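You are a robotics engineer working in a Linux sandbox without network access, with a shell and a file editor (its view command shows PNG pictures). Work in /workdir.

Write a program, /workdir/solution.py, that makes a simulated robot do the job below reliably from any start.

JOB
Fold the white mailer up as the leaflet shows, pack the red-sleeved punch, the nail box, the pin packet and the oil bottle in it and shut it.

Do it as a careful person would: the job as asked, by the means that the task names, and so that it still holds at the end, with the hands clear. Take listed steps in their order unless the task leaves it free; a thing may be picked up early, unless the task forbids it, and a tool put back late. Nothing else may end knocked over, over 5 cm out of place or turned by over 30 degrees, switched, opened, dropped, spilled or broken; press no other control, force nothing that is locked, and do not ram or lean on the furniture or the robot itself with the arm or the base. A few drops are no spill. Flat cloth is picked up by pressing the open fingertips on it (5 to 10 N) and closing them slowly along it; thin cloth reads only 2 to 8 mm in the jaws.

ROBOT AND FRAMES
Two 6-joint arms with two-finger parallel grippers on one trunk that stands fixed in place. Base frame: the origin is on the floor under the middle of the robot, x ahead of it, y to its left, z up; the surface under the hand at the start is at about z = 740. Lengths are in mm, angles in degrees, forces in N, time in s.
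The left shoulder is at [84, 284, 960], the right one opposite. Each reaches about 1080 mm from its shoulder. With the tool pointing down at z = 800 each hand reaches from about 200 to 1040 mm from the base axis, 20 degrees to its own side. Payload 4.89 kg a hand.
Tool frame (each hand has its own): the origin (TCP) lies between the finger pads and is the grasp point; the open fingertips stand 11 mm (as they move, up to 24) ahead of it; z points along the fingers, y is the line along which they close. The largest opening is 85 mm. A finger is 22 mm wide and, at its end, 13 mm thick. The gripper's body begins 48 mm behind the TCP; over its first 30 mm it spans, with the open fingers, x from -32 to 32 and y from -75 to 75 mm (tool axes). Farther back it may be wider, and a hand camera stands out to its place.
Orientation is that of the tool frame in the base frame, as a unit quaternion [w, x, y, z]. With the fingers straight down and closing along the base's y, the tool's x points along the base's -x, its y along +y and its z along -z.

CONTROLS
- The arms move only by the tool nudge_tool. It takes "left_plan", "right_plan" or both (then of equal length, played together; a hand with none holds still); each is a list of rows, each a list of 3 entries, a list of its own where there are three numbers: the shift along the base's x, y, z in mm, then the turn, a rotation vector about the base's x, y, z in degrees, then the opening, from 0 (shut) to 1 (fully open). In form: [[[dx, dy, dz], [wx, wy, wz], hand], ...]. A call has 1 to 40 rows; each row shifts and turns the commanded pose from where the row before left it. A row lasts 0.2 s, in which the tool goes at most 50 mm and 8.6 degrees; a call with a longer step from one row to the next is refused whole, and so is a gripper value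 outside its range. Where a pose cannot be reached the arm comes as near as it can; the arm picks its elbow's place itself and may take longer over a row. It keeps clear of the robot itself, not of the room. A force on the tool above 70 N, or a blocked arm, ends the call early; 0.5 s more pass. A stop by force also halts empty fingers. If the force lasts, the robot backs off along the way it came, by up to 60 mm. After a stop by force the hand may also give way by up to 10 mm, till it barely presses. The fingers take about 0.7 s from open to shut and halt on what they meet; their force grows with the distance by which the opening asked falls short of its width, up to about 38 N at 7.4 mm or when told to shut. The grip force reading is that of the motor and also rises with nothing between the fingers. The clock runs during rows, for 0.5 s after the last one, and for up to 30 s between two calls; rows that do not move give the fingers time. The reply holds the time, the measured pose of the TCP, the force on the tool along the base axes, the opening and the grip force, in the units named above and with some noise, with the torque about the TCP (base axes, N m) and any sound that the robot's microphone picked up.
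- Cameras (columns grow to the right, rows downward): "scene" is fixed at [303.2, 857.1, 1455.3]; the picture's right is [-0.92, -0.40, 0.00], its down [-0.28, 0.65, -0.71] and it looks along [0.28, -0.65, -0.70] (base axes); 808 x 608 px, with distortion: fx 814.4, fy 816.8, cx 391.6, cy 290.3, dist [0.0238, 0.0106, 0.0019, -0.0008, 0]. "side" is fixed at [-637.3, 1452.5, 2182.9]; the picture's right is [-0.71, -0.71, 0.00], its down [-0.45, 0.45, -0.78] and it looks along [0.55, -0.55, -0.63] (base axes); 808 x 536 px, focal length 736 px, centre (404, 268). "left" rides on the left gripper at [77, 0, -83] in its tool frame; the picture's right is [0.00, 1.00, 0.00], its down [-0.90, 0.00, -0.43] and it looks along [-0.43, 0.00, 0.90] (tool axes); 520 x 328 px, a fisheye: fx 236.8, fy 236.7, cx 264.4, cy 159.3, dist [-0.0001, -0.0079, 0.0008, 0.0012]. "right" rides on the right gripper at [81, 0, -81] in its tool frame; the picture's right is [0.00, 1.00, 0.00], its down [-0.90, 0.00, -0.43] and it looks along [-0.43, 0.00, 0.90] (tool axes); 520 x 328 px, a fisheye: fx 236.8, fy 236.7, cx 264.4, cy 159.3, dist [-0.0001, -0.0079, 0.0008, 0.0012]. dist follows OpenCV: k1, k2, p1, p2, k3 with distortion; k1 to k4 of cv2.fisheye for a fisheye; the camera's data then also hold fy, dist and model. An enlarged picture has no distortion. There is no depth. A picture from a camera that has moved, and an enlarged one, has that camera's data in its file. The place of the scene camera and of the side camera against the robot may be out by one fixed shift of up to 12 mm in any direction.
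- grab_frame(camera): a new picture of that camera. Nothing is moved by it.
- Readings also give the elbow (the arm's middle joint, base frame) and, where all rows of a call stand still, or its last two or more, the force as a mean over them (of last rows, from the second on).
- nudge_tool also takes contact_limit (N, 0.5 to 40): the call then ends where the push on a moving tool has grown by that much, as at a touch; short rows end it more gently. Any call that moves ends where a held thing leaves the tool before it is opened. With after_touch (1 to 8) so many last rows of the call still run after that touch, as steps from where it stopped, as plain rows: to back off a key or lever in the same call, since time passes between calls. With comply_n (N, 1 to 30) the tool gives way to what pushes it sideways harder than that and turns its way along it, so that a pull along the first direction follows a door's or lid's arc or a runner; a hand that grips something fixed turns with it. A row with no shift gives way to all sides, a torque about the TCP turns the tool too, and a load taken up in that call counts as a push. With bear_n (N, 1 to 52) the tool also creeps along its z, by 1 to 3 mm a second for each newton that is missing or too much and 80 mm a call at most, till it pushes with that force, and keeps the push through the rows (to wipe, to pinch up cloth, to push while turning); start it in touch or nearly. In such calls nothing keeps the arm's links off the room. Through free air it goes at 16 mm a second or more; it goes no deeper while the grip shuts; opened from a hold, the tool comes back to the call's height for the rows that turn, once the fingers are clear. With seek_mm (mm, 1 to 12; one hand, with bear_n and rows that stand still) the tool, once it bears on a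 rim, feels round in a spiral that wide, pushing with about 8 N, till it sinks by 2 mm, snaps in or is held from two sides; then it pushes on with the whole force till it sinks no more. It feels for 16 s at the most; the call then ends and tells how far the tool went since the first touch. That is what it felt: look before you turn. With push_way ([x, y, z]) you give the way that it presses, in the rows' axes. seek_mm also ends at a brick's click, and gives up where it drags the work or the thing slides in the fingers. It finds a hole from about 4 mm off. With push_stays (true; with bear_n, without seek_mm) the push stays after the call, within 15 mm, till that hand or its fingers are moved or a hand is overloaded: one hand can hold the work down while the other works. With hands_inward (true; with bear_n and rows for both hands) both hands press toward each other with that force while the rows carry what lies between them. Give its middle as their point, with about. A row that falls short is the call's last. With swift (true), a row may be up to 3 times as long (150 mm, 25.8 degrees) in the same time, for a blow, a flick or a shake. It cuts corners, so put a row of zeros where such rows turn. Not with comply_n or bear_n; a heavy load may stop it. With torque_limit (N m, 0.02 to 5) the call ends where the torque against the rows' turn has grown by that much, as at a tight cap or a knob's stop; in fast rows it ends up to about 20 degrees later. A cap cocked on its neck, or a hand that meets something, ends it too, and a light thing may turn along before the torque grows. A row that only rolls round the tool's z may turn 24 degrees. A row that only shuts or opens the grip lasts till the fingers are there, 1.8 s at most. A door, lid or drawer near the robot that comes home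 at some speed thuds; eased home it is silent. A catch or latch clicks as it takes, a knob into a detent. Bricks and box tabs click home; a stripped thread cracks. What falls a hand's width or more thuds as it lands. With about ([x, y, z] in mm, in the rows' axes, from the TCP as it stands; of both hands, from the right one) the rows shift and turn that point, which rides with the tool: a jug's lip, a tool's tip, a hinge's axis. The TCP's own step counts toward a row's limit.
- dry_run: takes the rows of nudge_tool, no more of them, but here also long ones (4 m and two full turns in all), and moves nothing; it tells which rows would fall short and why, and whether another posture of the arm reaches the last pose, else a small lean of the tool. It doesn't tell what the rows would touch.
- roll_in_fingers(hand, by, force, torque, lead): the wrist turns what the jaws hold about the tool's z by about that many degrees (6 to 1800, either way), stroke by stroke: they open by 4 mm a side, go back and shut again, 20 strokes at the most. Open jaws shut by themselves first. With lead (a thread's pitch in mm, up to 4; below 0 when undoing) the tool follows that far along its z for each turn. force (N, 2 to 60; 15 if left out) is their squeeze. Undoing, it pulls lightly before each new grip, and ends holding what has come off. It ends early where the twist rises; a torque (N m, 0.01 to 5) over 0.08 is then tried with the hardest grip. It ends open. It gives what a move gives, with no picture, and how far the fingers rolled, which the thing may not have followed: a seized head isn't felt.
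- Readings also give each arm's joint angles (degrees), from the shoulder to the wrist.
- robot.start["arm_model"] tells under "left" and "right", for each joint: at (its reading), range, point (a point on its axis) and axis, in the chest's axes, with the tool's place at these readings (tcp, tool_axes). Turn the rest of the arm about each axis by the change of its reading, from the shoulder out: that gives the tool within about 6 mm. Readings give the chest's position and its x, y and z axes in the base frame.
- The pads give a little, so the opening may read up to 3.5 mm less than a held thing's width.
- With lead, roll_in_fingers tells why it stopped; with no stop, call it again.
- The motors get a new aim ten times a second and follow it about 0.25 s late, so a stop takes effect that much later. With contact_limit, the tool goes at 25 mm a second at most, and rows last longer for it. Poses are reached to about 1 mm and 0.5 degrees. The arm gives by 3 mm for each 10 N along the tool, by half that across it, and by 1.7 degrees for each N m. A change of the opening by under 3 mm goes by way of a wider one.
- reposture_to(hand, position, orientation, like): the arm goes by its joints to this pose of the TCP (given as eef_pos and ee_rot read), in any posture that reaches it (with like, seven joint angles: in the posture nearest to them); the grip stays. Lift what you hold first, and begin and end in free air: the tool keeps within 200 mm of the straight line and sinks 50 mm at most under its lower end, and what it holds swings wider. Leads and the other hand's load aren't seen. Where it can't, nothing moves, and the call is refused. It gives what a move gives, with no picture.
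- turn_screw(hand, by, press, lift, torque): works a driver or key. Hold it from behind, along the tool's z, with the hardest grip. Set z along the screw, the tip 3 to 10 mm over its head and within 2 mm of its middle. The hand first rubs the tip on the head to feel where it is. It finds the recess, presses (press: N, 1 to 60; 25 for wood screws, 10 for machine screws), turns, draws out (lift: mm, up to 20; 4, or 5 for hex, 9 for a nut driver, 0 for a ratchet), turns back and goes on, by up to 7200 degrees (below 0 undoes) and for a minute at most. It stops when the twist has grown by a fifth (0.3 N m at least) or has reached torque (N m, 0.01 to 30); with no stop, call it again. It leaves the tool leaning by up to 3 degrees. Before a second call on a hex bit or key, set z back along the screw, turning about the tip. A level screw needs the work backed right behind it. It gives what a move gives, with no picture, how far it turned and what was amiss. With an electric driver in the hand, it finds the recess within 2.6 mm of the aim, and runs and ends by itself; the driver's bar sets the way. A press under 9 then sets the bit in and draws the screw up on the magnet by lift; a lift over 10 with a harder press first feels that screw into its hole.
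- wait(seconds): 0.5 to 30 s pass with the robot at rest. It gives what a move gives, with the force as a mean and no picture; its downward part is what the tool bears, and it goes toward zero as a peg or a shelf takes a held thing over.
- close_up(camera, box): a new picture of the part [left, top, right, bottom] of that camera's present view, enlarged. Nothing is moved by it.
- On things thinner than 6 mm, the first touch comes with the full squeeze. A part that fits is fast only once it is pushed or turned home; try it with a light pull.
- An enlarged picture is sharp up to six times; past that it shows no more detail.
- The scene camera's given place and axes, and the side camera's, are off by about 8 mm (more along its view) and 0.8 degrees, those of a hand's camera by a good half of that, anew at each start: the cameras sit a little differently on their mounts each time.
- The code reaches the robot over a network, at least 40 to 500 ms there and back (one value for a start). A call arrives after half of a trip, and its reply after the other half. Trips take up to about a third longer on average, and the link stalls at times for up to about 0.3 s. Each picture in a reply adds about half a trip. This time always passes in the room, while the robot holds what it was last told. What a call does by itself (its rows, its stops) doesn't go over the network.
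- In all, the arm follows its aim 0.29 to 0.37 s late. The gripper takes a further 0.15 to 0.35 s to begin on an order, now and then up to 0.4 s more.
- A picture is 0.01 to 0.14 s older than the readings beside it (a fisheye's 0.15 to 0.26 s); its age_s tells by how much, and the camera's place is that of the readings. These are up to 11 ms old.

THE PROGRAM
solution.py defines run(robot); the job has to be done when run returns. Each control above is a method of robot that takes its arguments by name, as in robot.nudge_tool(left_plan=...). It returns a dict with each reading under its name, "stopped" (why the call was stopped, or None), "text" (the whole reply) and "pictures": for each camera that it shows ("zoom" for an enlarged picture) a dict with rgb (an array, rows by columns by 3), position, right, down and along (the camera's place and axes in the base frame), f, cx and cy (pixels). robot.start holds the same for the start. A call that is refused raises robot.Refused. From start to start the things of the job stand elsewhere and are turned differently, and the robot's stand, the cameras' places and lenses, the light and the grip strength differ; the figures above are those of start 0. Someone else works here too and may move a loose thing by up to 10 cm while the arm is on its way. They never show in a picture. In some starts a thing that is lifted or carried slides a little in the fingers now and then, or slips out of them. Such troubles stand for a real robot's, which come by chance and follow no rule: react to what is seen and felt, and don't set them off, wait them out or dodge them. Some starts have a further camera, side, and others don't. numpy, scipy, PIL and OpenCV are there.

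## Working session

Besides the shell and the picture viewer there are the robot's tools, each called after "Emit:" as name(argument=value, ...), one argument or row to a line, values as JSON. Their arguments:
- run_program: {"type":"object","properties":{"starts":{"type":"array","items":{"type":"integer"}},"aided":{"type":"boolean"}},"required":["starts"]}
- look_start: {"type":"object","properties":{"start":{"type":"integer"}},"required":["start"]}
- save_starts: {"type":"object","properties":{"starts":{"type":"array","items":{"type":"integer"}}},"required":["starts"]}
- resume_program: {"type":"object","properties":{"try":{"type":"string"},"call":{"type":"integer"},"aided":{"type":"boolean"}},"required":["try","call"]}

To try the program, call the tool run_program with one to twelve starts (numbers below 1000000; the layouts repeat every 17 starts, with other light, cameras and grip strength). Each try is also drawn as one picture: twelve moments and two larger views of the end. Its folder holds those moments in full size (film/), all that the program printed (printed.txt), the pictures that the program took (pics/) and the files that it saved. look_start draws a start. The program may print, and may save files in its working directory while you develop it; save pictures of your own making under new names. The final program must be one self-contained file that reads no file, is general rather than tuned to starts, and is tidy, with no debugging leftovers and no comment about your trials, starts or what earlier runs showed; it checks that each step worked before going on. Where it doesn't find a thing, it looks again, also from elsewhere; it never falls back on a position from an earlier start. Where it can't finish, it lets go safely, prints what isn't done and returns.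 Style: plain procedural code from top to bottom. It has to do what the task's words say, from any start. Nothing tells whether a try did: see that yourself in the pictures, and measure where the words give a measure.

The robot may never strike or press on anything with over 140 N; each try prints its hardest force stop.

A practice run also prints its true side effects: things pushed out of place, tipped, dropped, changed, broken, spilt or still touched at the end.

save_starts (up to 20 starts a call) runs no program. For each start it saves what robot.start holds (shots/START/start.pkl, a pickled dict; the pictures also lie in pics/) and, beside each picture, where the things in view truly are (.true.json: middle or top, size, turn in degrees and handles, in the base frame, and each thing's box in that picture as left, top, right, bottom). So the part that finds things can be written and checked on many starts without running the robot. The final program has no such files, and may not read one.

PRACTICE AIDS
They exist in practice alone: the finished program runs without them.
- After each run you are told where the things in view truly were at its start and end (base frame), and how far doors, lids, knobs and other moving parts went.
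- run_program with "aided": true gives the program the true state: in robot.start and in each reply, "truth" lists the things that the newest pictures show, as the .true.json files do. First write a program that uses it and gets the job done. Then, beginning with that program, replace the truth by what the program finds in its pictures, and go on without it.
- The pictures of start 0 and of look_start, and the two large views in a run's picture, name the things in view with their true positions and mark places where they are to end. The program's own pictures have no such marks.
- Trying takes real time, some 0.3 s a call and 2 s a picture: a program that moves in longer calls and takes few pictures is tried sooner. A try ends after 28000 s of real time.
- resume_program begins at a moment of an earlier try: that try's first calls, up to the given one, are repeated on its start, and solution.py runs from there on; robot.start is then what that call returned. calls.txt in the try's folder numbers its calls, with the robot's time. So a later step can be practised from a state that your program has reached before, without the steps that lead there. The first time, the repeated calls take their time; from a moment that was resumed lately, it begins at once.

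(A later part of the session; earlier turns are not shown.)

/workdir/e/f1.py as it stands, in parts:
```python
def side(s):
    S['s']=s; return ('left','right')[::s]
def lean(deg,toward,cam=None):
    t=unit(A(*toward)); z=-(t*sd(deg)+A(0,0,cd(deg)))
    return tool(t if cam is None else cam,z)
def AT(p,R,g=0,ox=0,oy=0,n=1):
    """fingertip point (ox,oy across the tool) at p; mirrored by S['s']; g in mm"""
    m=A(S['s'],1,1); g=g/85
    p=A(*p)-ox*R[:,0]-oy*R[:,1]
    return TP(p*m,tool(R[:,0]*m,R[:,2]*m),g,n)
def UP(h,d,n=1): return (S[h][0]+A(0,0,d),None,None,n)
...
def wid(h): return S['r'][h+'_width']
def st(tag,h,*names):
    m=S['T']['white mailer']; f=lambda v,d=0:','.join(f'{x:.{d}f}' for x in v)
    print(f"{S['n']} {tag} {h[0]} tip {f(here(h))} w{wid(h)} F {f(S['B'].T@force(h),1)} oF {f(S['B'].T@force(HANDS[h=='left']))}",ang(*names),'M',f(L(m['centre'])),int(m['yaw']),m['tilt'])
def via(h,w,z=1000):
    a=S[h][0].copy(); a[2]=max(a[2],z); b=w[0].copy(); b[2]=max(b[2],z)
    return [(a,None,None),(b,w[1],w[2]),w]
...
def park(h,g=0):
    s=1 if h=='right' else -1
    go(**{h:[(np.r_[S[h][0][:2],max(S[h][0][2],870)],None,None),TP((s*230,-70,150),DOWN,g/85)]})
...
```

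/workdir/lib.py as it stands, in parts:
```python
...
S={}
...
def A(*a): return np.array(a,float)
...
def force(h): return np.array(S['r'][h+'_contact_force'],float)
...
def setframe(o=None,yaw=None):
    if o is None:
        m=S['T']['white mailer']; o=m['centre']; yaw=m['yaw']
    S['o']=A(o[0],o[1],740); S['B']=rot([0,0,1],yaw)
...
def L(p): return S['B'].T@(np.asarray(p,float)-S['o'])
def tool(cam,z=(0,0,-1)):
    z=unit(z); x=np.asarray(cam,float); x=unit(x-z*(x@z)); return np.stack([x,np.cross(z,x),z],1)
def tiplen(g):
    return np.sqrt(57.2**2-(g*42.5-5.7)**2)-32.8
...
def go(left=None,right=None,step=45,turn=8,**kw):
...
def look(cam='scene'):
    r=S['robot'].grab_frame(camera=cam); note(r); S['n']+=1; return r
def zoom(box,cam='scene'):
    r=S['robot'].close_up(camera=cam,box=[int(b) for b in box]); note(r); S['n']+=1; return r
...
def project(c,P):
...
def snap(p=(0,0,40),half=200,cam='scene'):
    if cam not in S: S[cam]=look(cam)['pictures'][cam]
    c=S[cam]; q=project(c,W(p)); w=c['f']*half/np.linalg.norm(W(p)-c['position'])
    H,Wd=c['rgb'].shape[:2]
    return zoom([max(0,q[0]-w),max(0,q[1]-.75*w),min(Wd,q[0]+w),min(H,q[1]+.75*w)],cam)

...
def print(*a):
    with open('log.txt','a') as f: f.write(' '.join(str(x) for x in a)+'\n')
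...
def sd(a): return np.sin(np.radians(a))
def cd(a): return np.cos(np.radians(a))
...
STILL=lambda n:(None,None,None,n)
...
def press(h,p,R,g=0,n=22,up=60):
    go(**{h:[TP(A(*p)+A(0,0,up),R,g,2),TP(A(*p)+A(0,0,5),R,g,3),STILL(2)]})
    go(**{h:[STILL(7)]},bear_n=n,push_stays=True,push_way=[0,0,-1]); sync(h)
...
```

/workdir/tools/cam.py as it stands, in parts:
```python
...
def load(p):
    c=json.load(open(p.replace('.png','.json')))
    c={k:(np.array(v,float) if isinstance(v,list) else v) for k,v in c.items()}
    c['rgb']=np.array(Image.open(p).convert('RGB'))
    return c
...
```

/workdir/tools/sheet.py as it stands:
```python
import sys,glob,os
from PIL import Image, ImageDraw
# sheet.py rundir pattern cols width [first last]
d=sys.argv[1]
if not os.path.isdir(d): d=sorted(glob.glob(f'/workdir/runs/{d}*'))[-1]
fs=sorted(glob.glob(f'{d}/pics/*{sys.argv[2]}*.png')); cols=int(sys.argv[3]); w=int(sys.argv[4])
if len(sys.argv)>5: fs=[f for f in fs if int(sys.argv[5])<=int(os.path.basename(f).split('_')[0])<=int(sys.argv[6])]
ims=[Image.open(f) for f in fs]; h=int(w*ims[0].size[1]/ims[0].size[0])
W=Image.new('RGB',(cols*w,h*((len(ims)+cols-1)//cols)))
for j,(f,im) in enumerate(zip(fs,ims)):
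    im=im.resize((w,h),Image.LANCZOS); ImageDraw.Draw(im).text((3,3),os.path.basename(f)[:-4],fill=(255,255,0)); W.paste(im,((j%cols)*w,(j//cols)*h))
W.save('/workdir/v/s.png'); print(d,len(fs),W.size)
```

```bash
cd /workdir && ./lg && python3 tools/sheet.py 038 '*zoom' 3 600; tail -4 runs/038*/calls.txt
```

```text
038_start13 08:58
2 sh l tip -106,0,21 w9.7 F -2.3,-5.7,20.1 oF -0,1,1 bw=87.9 M -1,-1,1 -91 0
5 lift l tip -102,-1,34 w9.7 F -0.2,-0.8,-0.3 oF 1,0,0 rwt=0.8 riw=0.6 bw=87.9 M 4,-2,29 -90 7
6 under r tip 214,-14,11 w0.0 F -0.6,-0.1,0.3 oF 1,-1,-1 row=0.1 rwt=0.8 riw=0.6 bw=87.9? M 4,-2,29 -90 7
8 down l tip -106,1,19 w9.7 F 2.1,-2.8,19.4 oF 0,0,0 row=9.4 rwt=4.7 riw=4.1 bw=87.9? M -0,-1,3 -90 1
9 66 r tip 149,-14,64 w0.0 F 0.8,-0.0,-0.2 oF -7,-1,18 row=61.6 rwt=4.6 riw=3.3 rfe=84.8 rbe=86.5 bw=87.9? M -3,0,2 -90 0
10 90 r tip 119,-13,74 w0.0 F 1.1,-0.2,0.7 oF -5,-1,19 row=86.9 rwt=3.7 riw=2.8 rfe=89.1 rbe=89.2 bw=87.9? M -2,0,2 -90 0
11 turn r tip 244,1,80 w0.0 F -0.3,0.6,0.8 oF -5,-1,18 row=86.9? rwt=1.4 riw=1.4 rfe=89.1? rbe=89.2? bw=87.9 M -2,0,1 -90 0
12 90 r tip 121,4,95 w0.0 F -0.3,1.2,-0.1 oF -5,-1,18 row=87.0 rwt=3.7 riw=3.0 rfe=89.1? rbe=89.2 bw=87.9? M -2,0,2 -90 0
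13 top r tip 96,1,68 w38.3 F 1.8,0.9,2.6 oF -4,0,19 row=90.4 rwt=72.0 riw=11.5 rfe=90.2 rbe=90.0 bw=87.9? M -2,0,1 -90 0
16 dn r tip 95,2,18 w30.1 F -0.9,-0.3,2.4 oF -3,-2,18 row=89.9 rwt=95.5 riw=61.6 rfe=89.5 rbe=89.6 bw=87.9? M -2,0,1 -90 0
17 shut r tip 104,1,24 w9.4 F 2.7,-0.2,-2.1 oF 1,-2,19 row=89.9 rwt=70.6 riw=109.5 rfe=89.6 rbe=89.6 bw=87.9? M 0,0,3 -90 1
18 rel r tip 105,2,87 w30.2 F -0.3,-0.2,0.0 oF 1,-1,18 row=89.7 rwt=75.4 riw=103.7 rfe=89.5 rbe=89.5 bw=87.9? M 0,0,2 -90 0
   TXT 20 heard: click, click
20 seat r tip 100,3,64 w0.2 F -0.9,-1.1,10.9 oF 1,-2,20 row=90.0 rwt=82.1 riw=97.2 bw=87.9? M 0,0,1 -90 0
21 seat r tip 99,3,64 w0.2 F 0.6,-5.7,21.1 oF 1,-1,20 row=90.4 rwt=91.7 riw=88.7 bw=87.9? M 0,0,1 -90 0
22 rel r tip 102,3,83 w0.2 F -1.2,0.4,0.1 oF 1,-0,19 row=89.5 rwt=90.6 riw=88.8 bw=87.9? M 0,0,2 -90 0
25 end r tip 233,-72,147 w0.2 F 0.1,-0.8,0.1 oF 0,-1,-0 fw=85.2? bw=87.8? M -1,0,1 -90 0
/workdir/runs/038_start13 2 (1800, 452)
108 341.8 s nudge_tool
109 343.5 s nudge_tool
110 345.5 s nudge_tool
111 345.6 s close_up
```

View /workdir/v/s.png

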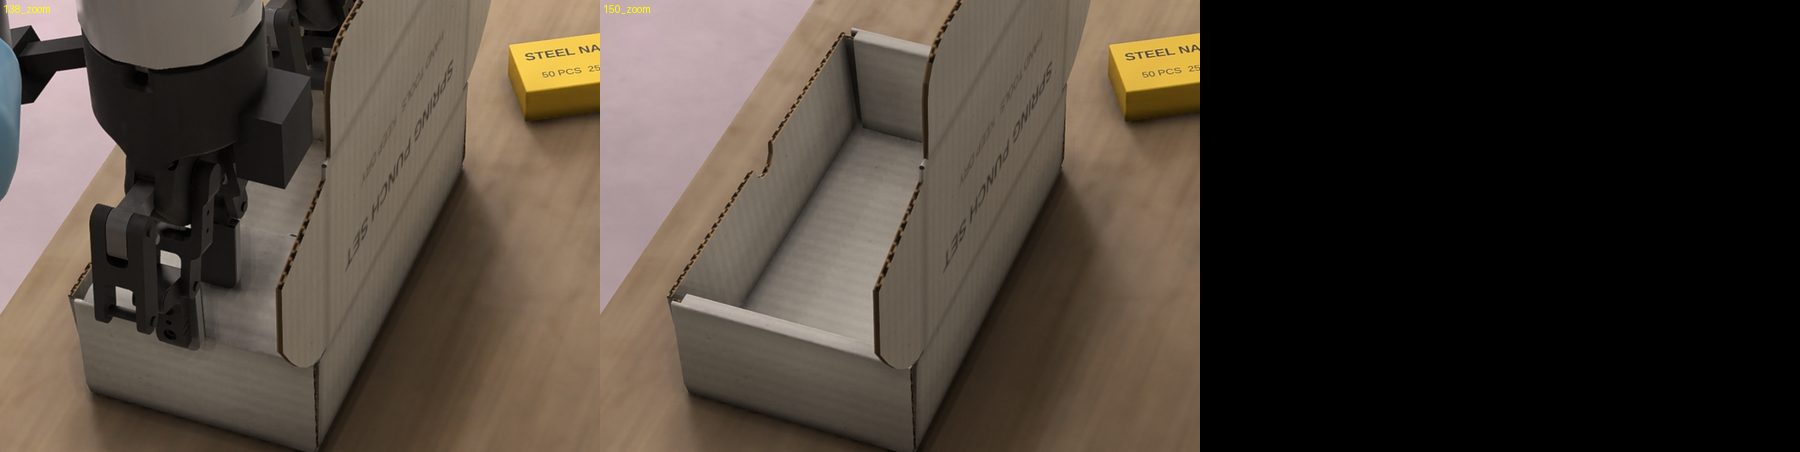

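```bash
cd /workdir
cp e/f1.py e/f1_038.py
python3 - <<'E'
import json,glob
for f in sorted(glob.glob('shots/13/pics/*scene*.true.json')):
    d=json.load(open(f))
    for t in (d if isinstance(d,list) else d.get('things',d)):
        if 'mailer' not in t['name'] or 'inside' in t['name']: print(t)
E
cat > e/r1.py <<'E'
def main():
    setframe(); r=look('scene'); c=r['pictures']['scene']
    for n in ('red-sleeved punch','nail box','pin packet','oil bottle'):
        t=S['T'][n]; h='right' if 'punch' in n else 'left'; a=t['yaw']; p=A(*t['centre'])
        print(t)
        x=A(cd(a),sd(a),0); x=x if x[0]<0 else -x
        go(**{h:via(h,(p+A(0,0,120)-x*30,tool(x),1),950)+[STILL(2)]})
        k=look(h)['pictures'][h]; q=project(k,p); w=110 if 'punch' in n else 70
        zoom([max(0,q[0]-w),max(0,q[1]-w),q[0]+w,min(327,q[1]+w)],h)
        q=project(c,p); w=60; zoom([max(0,q[0]-w),max(0,q[1]-w),q[0]+w,q[1]+w],'scene')
E
./mk e/f1.py e/r1.py
```

```text
{'name': 'red-sleeved punch', 'centre': [560.0, -279.0, 762.0], 'size': [150.0, 32.0, 32.0], 'yaw': -135.0, 'tilt': 4, 'foot_top_z': [745.0, 779.0], 'box': [164, 446, 285, 508]}
{'name': 'white mailer inside', 'top': [682.0, -25.0, 743.0], 'size': [172.0, 91.0], 'yaw': -70.0}
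{'name': 'nail box', 'centre': [677.0, 343.0, 751.0], 'size': [70.0, 42.0, 22.0], 'yaw': 31.0, 'tilt': 0, 'foot_top_z': [740.0, 762.0], 'box': [432, 197, 475, 224]}
{'name': 'pin packet', 'centre': [753.0, 247.0, 749.0], 'size': [55.0, 36.0, 18.0], 'yaw': 126.0, 'tilt': 0, 'foot_top_z': [740.0, 758.0], 'box': [464, 238, 494, 270]}
{'name': 'oil bottle', 'centre': [860.0, 235.0, 749.0], 'size': [72.0, 32.0, 18.0], 'yaw': 138.0, 'tilt': 0, 'foot_top_z': [740.0, 758.0], 'box': [525, 260, 558, 292]}
{'name': 'punch rest', 'centre': [560.0, -279.0, 745.0], 'size': [170.0, 48.0, 10.0], 'yaw': -135.0, 'tilt': 0, 'foot_top_z': [740.0, 750.0], 'box': [158, 444, 297, 529]}
{'name': 'leaflet', 'centre': [934.0, 509.0, 873.0], 'size': [420.0, 193.0, 265.0], 'yaw': -91.0, 'tilt': 0, 'foot_top_z': [740.0, 1005.0], 'box': [531, 14, 688, 276]}
```

Emit:
resume_program(
  try="038_start13",
  call=110,
  aided=true,
)

```text
start 13: the program ran to its end; ended at 364 s after 17 calls; force stops 0; side effects: none; picture: runs/039_start13/film.png
truly, at the start (base frame, mm): white mailer middle [678.0, -26.0, 741.0], turned -70.0 degrees; red-sleeved punch middle [560.0, -279.0, 762.0], turned -135.0 degrees; white mailer inside top [682.0, -25.0, 743.0], turned -70.0 degrees; nail box middle [677.0, 343.0, 751.0], turned 31.0 degrees; pin packet middle [753.0, 247.0, 749.0], turned 126.0 degrees; oil bottle middle [860.0, 235.0, 749.0], turned 138.0 degrees; white mailer front wall middle [594.0, -57.0, 741.0], turned to 0.0 degrees (shut 90.0, open 0.0); white mailer right front ear middle [640.0, -179.0, 741.0], turned to -0.0 degrees (shut 90.0, open 0.0); punch rest middle [560.0, -279.0, 745.0], turned -135.0 degrees; white mailer right outer wall middle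 [726.0, -156.0, 741.0], turned to -0.0 degrees (shut 90.0, open 0.0); white mailer left front ear middle [550.0, 67.0, 741.0], turned to -0.0 degrees (shut 90.0, open 0.0); white mailer right wall top middle [738.0, -188.0, 741.0], turned to 0.0 degrees (shut 90.0, open 0.0); white mailer right inner wall middle [749.0, -220.0, 741.0], turned to 0.0 degrees (shut 90.0, open 0.0); leaflet middle [934.0, 509.0, 873.0], turned -91.0 degrees; white mailer left outer wall middle [630.0, 105.0, 741.0], turned to -0.0 degrees (shut 90.0, open 0.0); white mailer back wall middle [762.0, 5.0, 741.0], turned to -0.0 degrees (shut 90.0, open 0.0)
truly, at the end (base frame, mm): white mailer middle [578.0, 152.0, 741.0], turned -90.0 degrees; red-sleeved punch middle [560.0, -279.0, 762.0], turned -135.0 degrees; white mailer inside top [582.0, 152.0, 743.0], turned -90.0 degrees; nail box middle [677.0, 343.0, 751.0], turned 31.0 degrees; pin packet middle [753.0, 247.0, 749.0], turned 126.0 degrees; oil bottle middle [860.0, 235.0, 749.0], turned 138.0 degrees; punch rest middle [560.0, -279.0, 745.0], turned -135.0 degrees; white mailer left lid wing middle [641.0, 271.0, 861.0], turned to 0.0 degrees (shut 90.0, open 0.0); white mailer lid middle [641.0, 152.0, 860.0], turned to 0.6 degrees (shut 90.0, open 0.0); white mailer tuck flap middle [643.0, 152.0, 944.0], turned to 1.0 degrees (shut 90.0, open 0.0); white mailer back wall middle [638.0, 152.0, 772.0], turned to 87.8 degrees (shut 90.0, open 0.0); white mailer left back ear middle [612.0, 257.0, 772.0], turned to 89.5 degrees (shut 90.0, open 0.0); white mailer right lid wing middle [641.0, 32.0, 861.0], turned to 0.0 degrees (shut 90.0, open 0.0); leaflet middle [934.0, 509.0, 873.0], turned -91.0 degrees; white mailer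 right wall top middle [578.0, 46.0, 803.0], turned to 81.8 degrees (shut 90.0, open 0.0); white mailer left wall top middle [578.0, 257.0, 802.0], turned to 90.7 degrees (shut 90.0, open 0.0)
truly, parts that move: white mailer front wall turns from 90 (shut) to 0 (open) degrees: 0 at the start, 0 to 0 on the way, 0 at the end; white mailer right front ear turns from 90 (shut) to 0 (open) degrees: -0 at the start, -0 to -0 on the way, -0 at the end; white mailer right outer wall turns from 90 (shut) to 0 (open) degrees: -0 at the start, -0 to -0 on the way, -0 at the end; white mailer left front ear turns from 90 (shut) to 0 (open) degrees: -0 at the start, -0 to -0 on the way, -0 at the end; white mailer right wall top turns from 90 (shut) to 0 (open) degrees: 0 at the start, 0 to 0 on the way, 0 at the end; white mailer right inner wall turns from 90 (shut) to 0 (open) degrees: 0 at the start, 0 to 0 on the way, 0 at the end; white mailer left outer wall turns from 90 (shut) to 0 (open) degrees: -0 at the start, -0 to -0 on the way, -0 at the end; white mailer back wall turns from 90 (shut) to 0 (open) degrees: -0 at the start, -0 to -0 on the way, -0 at the end
```

```bash
cd /workdir && ./lg 039 600 && python3 tools/sheet.py 039 '*zoom' 4 480
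```

```text
039_start13 09:04
{'name': 'red-sleeved punch', 'centre': [560.0, -279.0, 762.0], 'size': [150.0, 32.0, 32.0], 'yaw': -135.0, 'tilt': 4, 'foot_top_z': [745.0, 779.0], 't': None}
{'name': 'nail box', 'centre': [677.0, 343.0, 751.0], 'size': [70.0, 42.0, 22.0], 'yaw': 31.0, 'tilt': 0, 'foot_top_z': [740.0, 762.0], 't': None}
{'name': 'pin packet', 'centre': [753.0, 247.0, 749.0], 'size': [55.0, 36.0, 18.0], 'yaw': 126.0, 'tilt': 0, 'foot_top_z': [740.0, 758.0], 't': None}
{'name': 'oil bottle', 'centre': [860.0, 235.0, 749.0], 'size': [72.0, 32.0, 18.0], 'yaw': 138.0, 'tilt': 0, 'foot_top_z': [740.0, 758.0], 't': None}
/workdir/runs/039_start13 8 (1920, 960)
```

View /workdir/v/s.png

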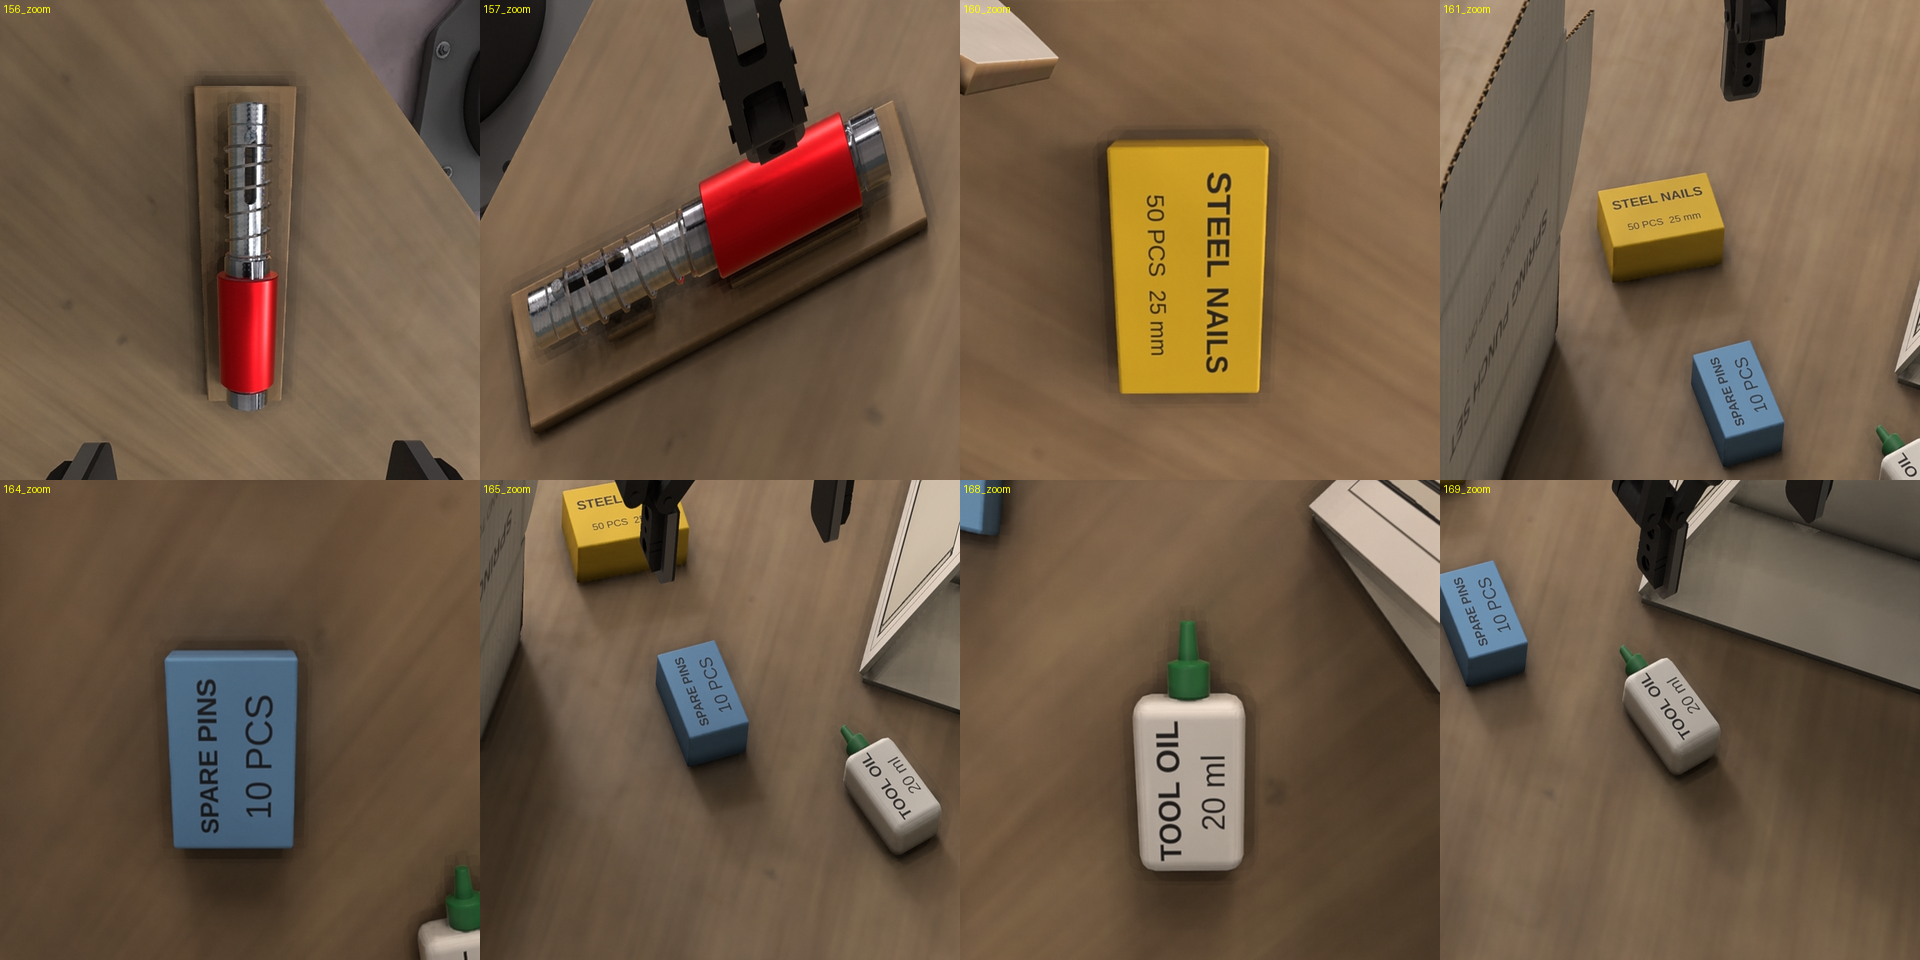

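```bash
cd /workdir && cat > e/f2.py <<'E'
def WT(p,R,g,n=1): return (np.asarray(p,float)-R[:,2]*tiplen(g/85),R,g/85,n)
def tr(n): t=S['T'][n]; return f"{n[:4]} {np.round(L(t['centre'])).astype(int).tolist()} {t['yaw']} {t['tilt']}"
def pack_punch():
    side(1); h='right'; t=S['T']['red-sleeved punch']; c=A(*t['centre']); a=A(cd(t['yaw']),sd(t['yaw']),0)*PS
    g=c+a*9; g[2]=755; x=a if a@A(0,-1,0)+a@A(-.5,0,0)>0 else -a; R=tool(x)
    go(**{h:via(h,WT(g+A(0,0,50),R,50),900)+[WT(g,R,50,3),WT(g,R,22,3),(None,None,0,3),STILL(1)]}); st('grip',h); w=wid(h)
    go(**{h:[UP(h,150,4)]}); print(tr('red-sleeved punch'),force(h))
    R=tool((1,0,0)); u=9*(a@x)
    P=lambda z,g=w,n=1,v=-20: AT((u,v,z),R,g,n=n)
    z=lambda k:(k[0],k[1],0,k[3])
    go(**{h:[z(P(130)),z(P(30,n=4)),z(P(17,n=3)),STILL(1)]}); st('in',h,'lid','back wall','front wall'); print(tr('red-sleeved punch'))
    go(**{h:[P(17,w+7,3),P(40,w+7,3),P(130,w+7,2)]}); print(tr('red-sleeved punch')); park(h); print(tr('red-sleeved punch'))
def pack(n,w,u,v,slide=0,off=0):
    side(1); h='left'; t=S['T'][n]; c=A(*t['centre']); a=A(cd(t['yaw']),sd(t['yaw']),0); c=c-a*off
    x=a if a[0]<0 else -a; R=lean(18,x); c[2]=740+8
    go(**{h:via(h,WT(c+A(0,0,50),R,w+24),900)+[WT(c,R,w+24,3),WT(c,R,w-2,3),(None,None,0,3),STILL(1)]}); st('grip',h)
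    go(**{h:[UP(h,140,4)]}); R=lean(18,(0,-1,0)); v=v+off*(a@x)
    P=lambda u,z,g=w,n=1: AT((u,v,z),R,g,n=n)
    z=lambda k:(k[0],k[1],0,k[3])
    go(**{h:[z(P(u,130)),z(P(u,30,n=4)),z(P(u,13,n=3)),z(P(u+slide,12.5,n=4)),STILL(1)]}); st('in',h,'lid','back wall'); print(tr(n))
    go(**{h:[P(u+slide,12.5,w+6,3),P(u+slide,40,w+6,3),P(u+slide,130,w+6,2)]}); print(tr(n),tr('red-sleeved punch'))
PS=1
def lidp(f,s,w=0): return A(0,61,62.5)+s*A(0,-sd(f),cd(f))+w*A(0,-cd(f),-sd(f))
def wings():
    N=('lid','left lid wing','right lid wing','back wall')
    def both(f,a,g,back=0,n=1):
        out={}
        for s,h in ((1,'right'),(-1,'left')):
            side(s); d=lidp(f,1)-lidp(f,0); e=A(cd(a),0,0)+sd(a)*(lidp(f,0,1)-lidp(f,0))
            R=tool(e,-(d*cd(12)+e*sd(12)))
            out[h]=AT(lidp(f,76)+A(96.8,0,0)+26*e-back*R[:,2],R,g,n=n)
        return out
    def G(ws,**k): go(left=[w['left'] for w in ws],right=[w['right'] for w in ws],**k)
    b=both(0,0,30,60); go(left=via('left',b['left'],980),right=via('right',b['right'],980))
    G([both(0,0,30,0,3),both(0,0,0,0,4),both(0,0,0,0,2)]); st('pinch','left',*N); st('pinch','right'); snap((0,0,80),200)
    G([both(0,a,0) for a in range(6,97,6)]); st('96','left',*N); snap((0,0,80),200)
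    G([both(f,95,0) for f in range(4,37,4)]); st('36','left',*N); snap((0,0,80),200)
    G([both(f,92,0) for f in range(40,57,4)]+[both(56,92,0,0,10)]); st('56','left',*N); snap((0,0,80),200)
    G([both(56,90,24,0,3),both(50,90,24,70,3)]); st('rel','left',*N,'tuck flap'); snap((0,0,80),200)
    b=both(20,60,24,110); G([b]); side(1); park('left'); park('right'); st('park','left',*N,'tuck flap'); snap((0,0,80),200)
E
cat > e/r1.py <<'E'
def main():
    setframe(); look()
    pack_punch(); pack('nail box',42,-44,19); pack('pin packet',36,14,24,-24); pack('oil bottle',32,50,19,0,9); park('left'); look('scene'); snap((0,0,40),150)
    setframe(); wings()
E
./mk e/f1.py e/f2.py e/r1.py; python3 tools/mock.py 'wings()' 579,150,1 600,0,1 680,50,1
```

```text
== 579,150,1 9 calls
   6 curl G:341 wings:347 left row 5 q=[10, 40, 153, 255, 99, 5]
   7 curl G:341 wings:348 left row 0 q=[7, 28, 153, 238, 95, -1]
== 600,0,1 9 calls
== 680,50,1 9 calls
```

```bash
cd /workdir && ls && cat lib.py && cat mk lg
```

```text
__pycache__
e
lg
lib.py
mk
pics
runs
shots
solution.py
start0
tools
v
import re
import numpy as np
from scipy.spatial.transform import Rotation as Rot
HANDS=('left','right')
S={}
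class Abort(Exception): pass
def A(*a): return np.array(a,float)
def unit(v): v=np.asarray(v,float); return v/np.linalg.norm(v)
def rot(axis,deg): return Rot.from_rotvec(unit(axis)*np.radians(deg)).as_matrix()
def qmat(q): return Rot.from_quat([q[1],q[2],q[3],q[0]]).as_matrix()
def meas(h):
    r=S['r']; return np.array(r[h+'_eef_pos'],float),qmat(r[h+'_ee_rot'])
def force(h): return np.array(S['r'][h+'_contact_force'],float)
def sync(h):
    p,R=meas(h); f=force(h)
    if np.linalg.norm(f)>2.5: p=p-.15*f-.15*(f@R[:,2])*R[:,2]
    S[h]=[p,R,S[h][2]]
def init(robot):
    S['robot']=robot; S['r']=robot.start; S['T']={}; S['n']=0
    for h in HANDS:
        S[h]=[0,0,robot.start[h+'_width']/85]; sync(h)
        S[h][2]=min(1,max(0,S[h][2]))
    note(robot.start)
def note(r):
    for t in r.get('truth',[]) or []:
        S['T'][t['name'].replace('white mailer ','')]=dict(t,t=r.get('t'))
def setframe(o=None,yaw=None):
    if o is None:
        m=S['T']['white mailer']; o=m['centre']; yaw=m['yaw']
    S['o']=A(o[0],o[1],740); S['B']=rot([0,0,1],yaw)
def W(p): return S['o']+S['B']@np.asarray(p,float)
def L(p): return S['B'].T@(np.asarray(p,float)-S['o'])
def tool(cam,z=(0,0,-1)):
    z=unit(z); x=np.asarray(cam,float); x=unit(x-z*(x@z)); return np.stack([x,np.cross(z,x),z],1)
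def tiplen(g):
    return np.sqrt(57.2**2-(g*42.5-5.7)**2)-32.8
def swing(z):
    a=np.cross((0,0,-1),z); s=np.linalg.norm(a)
    return np.eye(3) if s<1e-9 else Rot.from_rotvec(a/s*np.arctan2(s,-z[2])).as_matrix()
def split(R):
    """lean (rotation vector) and roll (degrees from camera-toward-robot)"""
    Sw=swing(R[:,2]); x=Sw.T@R[:,0]
    return Rot.from_matrix(Sw).as_rotvec(),np.degrees(np.arctan2(-x[1],-x[0]))
def join(l,a): return Rot.from_rotvec(l).as_matrix()@rot((0,0,1),a)@np.diag([-1.,1,-1])
def poses(h,way,step,turn):
    p,R,g=S[h]; out=[]; mid={'left':-25,'right':25}[h]
    for w in way:
        q=p if w[0] is None else np.asarray(w[0],float); Q=R if w[1] is None else w[1]; k=g if w[2] is None else w[2]
        (l0,a0),(l1,a1)=split(R),split(Q); a0=(a0-mid+180)%360-180+mid; a1=(a1-mid+180)%360-180+mid
        n=int(max(w[3] if len(w)>3 else 1,np.ceil(np.linalg.norm(q-p)/step)))
        while True:
            Rs=[join(l0+(l1-l0)*i/n,a0+(a1-a0)*i/n) for i in range(n+1)]
            m=np.degrees(Rot.from_matrix([b@a.T for a,b in zip(Rs,Rs[1:])]).magnitude().max())
            if m<=turn: break
            n=max(n+1,int(n*m/turn))
        for i in range(1,n+1): out.append([p+(q-p)*i/n,Rs[i],g+(k-g)*i/n])
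        p,R,g=q,Q,k
    return out
def torows(h,ps):
    p,R,g=S[h]; out=[]
    for q,Q,k in ps:
        out.append([(q-p).tolist(),np.degrees(Rot.from_matrix(Q@R.T).as_rotvec()).tolist(),float(min(1,max(0,k)))]); p,R=q,Q
    return out
def go(left=None,right=None,step=45,turn=8,**kw):
    P={h:poses(h,w,step,turn) for h,w in (('left',left),('right',right)) if w}
    n=max(len(p) for p in P.values())
    for h in P: P[h]+=[P[h][-1]]*(n-len(P[h]))
    while n:
        k=min(n,40)
        r=S['robot'].nudge_tool(**{h+'_plan':torows(h,p[:k]) for h,p in P.items()},**kw)
        S['r']=r; note(r); S['n']+=1
        for l in r['text'].split('\n'):
            if not re.match(r"(t:|(left|right)(_| joints allow)|chest|stops so far|stopped|$)",l): print('   TXT',S['n'],l[:220])
        if 'out of reach' in r['text'] or 'passed its limit' in str(r['stopped']): print(r['stopped']); snap(); raise Abort
        if r['stopped']:
            k=min(k,int(re.search(r'row (\d+)',r['stopped']).group(1)))
            for h in P: S[h][2]=P[h][k-1][2]; sync(h)
            if 'held thing' not in r['stopped']:
                print('   STOP',S['n'],str(r['stopped'])[11:70]); return r
            P={h:poses(h,[p[k-1]],step,turn)+p[k:] for h,p in P.items()}
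            n=max(len(p) for p in P.values())
            for h in P: P[h]=[P[h][0]]*(n-len(P[h]))+P[h]
            continue
        for h in P: S[h]=list(P[h][k-1]); P[h]=P[h][k:]
        n-=k
    return r
def TP(p,R,g,n=1):
    """waypoint: fingertip middle at p, orientation R (both blank frame)"""
    R=S['B']@R
    return (W(p)-R[:,2]*tiplen(g),R,g,n)
def look(cam='scene'):
    r=S['robot'].grab_frame(camera=cam); note(r); S['n']+=1; return r
def zoom(box,cam='scene'):
    r=S['robot'].close_up(camera=cam,box=[int(b) for b in box]); note(r); S['n']+=1; return r
def show(tag,names=()):
    s=f"{S['n']:3d} {tag:10s} t={S['r']['t']:.0f}"
    for h in HANDS:
        p,R=meas(h); g=S['r'][h+'_width']
        s+=f" |{h[0]} tip{np.round(L(p+R[:,2]*tiplen(g/85)),1).tolist()} F{np.round(S['B'].T@force(h),1).tolist()} w{g}"
    print(s)
    if names: print('       ',{n:(S['T'][n]['now'] if S['T'][n]['t']==S['r']['t'] else str(S['T'][n]['now'])+'?') for n in names if n in S['T']})
def project(c,P):
    P=np.asarray(P,float); d=P-c['position']
    x=d@c['right']; y=d@c['down']; z=d@c['along']
    f=c['f']; fy=c.get('fy',f); m=c.get('model')
    if m=='fisheye':
        r=np.hypot(x,y)+1e-9; th=np.arctan2(r,z); k=c['dist']; t2=th*th
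        td=th*(1+t2*(k[0]+t2*(k[1]+t2*(k[2]+t2*k[3]))))
        a=x/r*td; b=y/r*td
    else:
        z=np.maximum(z,1e-3); a=x/z; b=y/z
        if 'dist' in c:
            k1,k2,p1,p2,k3=c['dist']; r2=np.minimum(a*a+b*b,2); s=1+r2*(k1+r2*(k2+r2*k3))
            a,b=a*s+2*p1*a*b+p2*(r2+2*a*a), b*s+p1*(r2+2*b*b)+2*p2*a*b
    return np.stack([a*f+c['cx'],b*fy+c['cy']],-1)
def snap(p=(0,0,40),half=200,cam='scene'):
    if cam not in S: S[cam]=look(cam)['pictures'][cam]
    c=S[cam]; q=project(c,W(p)); w=c['f']*half/np.linalg.norm(W(p)-c['position'])
    H,Wd=c['rgb'].shape[:2]
    return zoom([max(0,q[0]-w),max(0,q[1]-.75*w),min(Wd,q[0]+w),min(H,q[1]+.75*w)],cam)

def hold(h,p,R,g=0,n=15):
    go(**{h:[TP(A(*p)+A(0,0,40),R,g),TP(A(*p)+A(0,0,6),R,g,2)]})
    r=go(**{h:[(None,None,None,4)]},bear_n=n,push_stays=True); sync(h); return r
def here(h):
    p,R=meas(h); return L(p+R[:,2]*tiplen(S[h][2]))
def ang(*names):
    return ' '.join(f"{''.join(w[0] for w in n.split())}={S['T'][n]['now']}{'' if S['T'][n]['t']==S['r']['t'] else '?'}" for n in names if n in S['T'])
def brief(tag,h,*names):
    m=S['T']['white mailer']
    f=lambda v,d=1:','.join(f'{x:.{d}f}' for x in v)
    print(f"{S['n']} {tag} {h[0]} tip {f(here(h))} F {f(S['B'].T@force(h))} oF {f(S['B'].T@force(HANDS[h=='left']),0)}",ang(*names),'M',f(L(m['centre']),0),int(m['yaw']),m['tilt'])
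def print(*a):
    with open('log.txt','a') as f: f.write(' '.join(str(x) for x in a)+'\n')
def tail(r): print('      ',[l[:200] for l in r['text'].split('\n') if not l.startswith(('t:','left','right','chest'))])

def drag_to(h,xy):
    D=tool((0,-1,0))
    for i in range(6):
        setframe(); d=A(xy[0],xy[1],740)-S['o']
        if np.linalg.norm(d)<5: break
        d=S['B'].T@d*2; d*=min(1,110/np.linalg.norm(d))
        a=A(0,30,0)-d/2
        go(**{h:[TP(a+A(0,0,40),D,0,2),TP(a+A(0,0,9),D,0,2),(None,None,None,2)]})
        go(**{h:[(None,None,None,6)]},bear_n=14,push_stays=True); sync(h)
        go(**{h:[(S[h][0]+S['B']@d,None,None,8)]},bear_n=14,push_stays=True); sync(h)
        go(**{h:[(S[h][0]+A(0,0,40),None,None,2)]})
    setframe()
def sd(a): return np.sin(np.radians(a))
def cd(a): return np.cos(np.radians(a))
def PT(p,R,g,ox=0,oy=0,n=1):
    return TP(A(*p)-ox*R[:,0]-oy*R[:,1],R,g,n)
STILL=lambda n:(None,None,None,n)
DOWN=tool((0,-1,0))
def press(h,p,R,g=0,n=22,up=60):
    go(**{h:[TP(A(*p)+A(0,0,up),R,g,2),TP(A(*p)+A(0,0,5),R,g,3),STILL(2)]})
    go(**{h:[STILL(7)]},bear_n=n,push_stays=True,push_way=[0,0,-1]); sync(h)
def rise(h,d=60):
    sync(h); go(**{h:[(S[h][0]+A(0,0,6),None,None,1),(S[h][0]+A(0,0,d),None,None,1)]})
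def wv(v): return (S['B']@A(*v)).tolist()

def dry(tag,left=None,right=None):
    P={h:poses(h,w,60,15) for h,w in (('left',left),('right',right)) if w}
    n=max(len(p) for p in P.values())
    for h in P: P[h]+=[P[h][-1]]*(n-len(P[h]))
    r=S['robot'].dry_run(**{h+'_plan':torows(h,p) for h,p in P.items()})
    print(tag,r['text'][:400].replace('\n',' | '))

def run(robot):
    init(robot)
    try: main()
    except Abort: print('ABORT',S['n'])
#!/bin/bash
cat lib.py "$@" > solution.py; python3 -m py_compile solution.py
#!/bin/bash
n=${1:-$(ls /workdir/runs | tail -1 | cut -c1-3)}
for d in /workdir/runs/${n}*; do echo $(basename $d) $(date +%H:%M); cat $d/log.txt | cut -c1-${2:-230}; tail -5 $d/printed.txt 2>/dev/null| cut -c1-300; done
```

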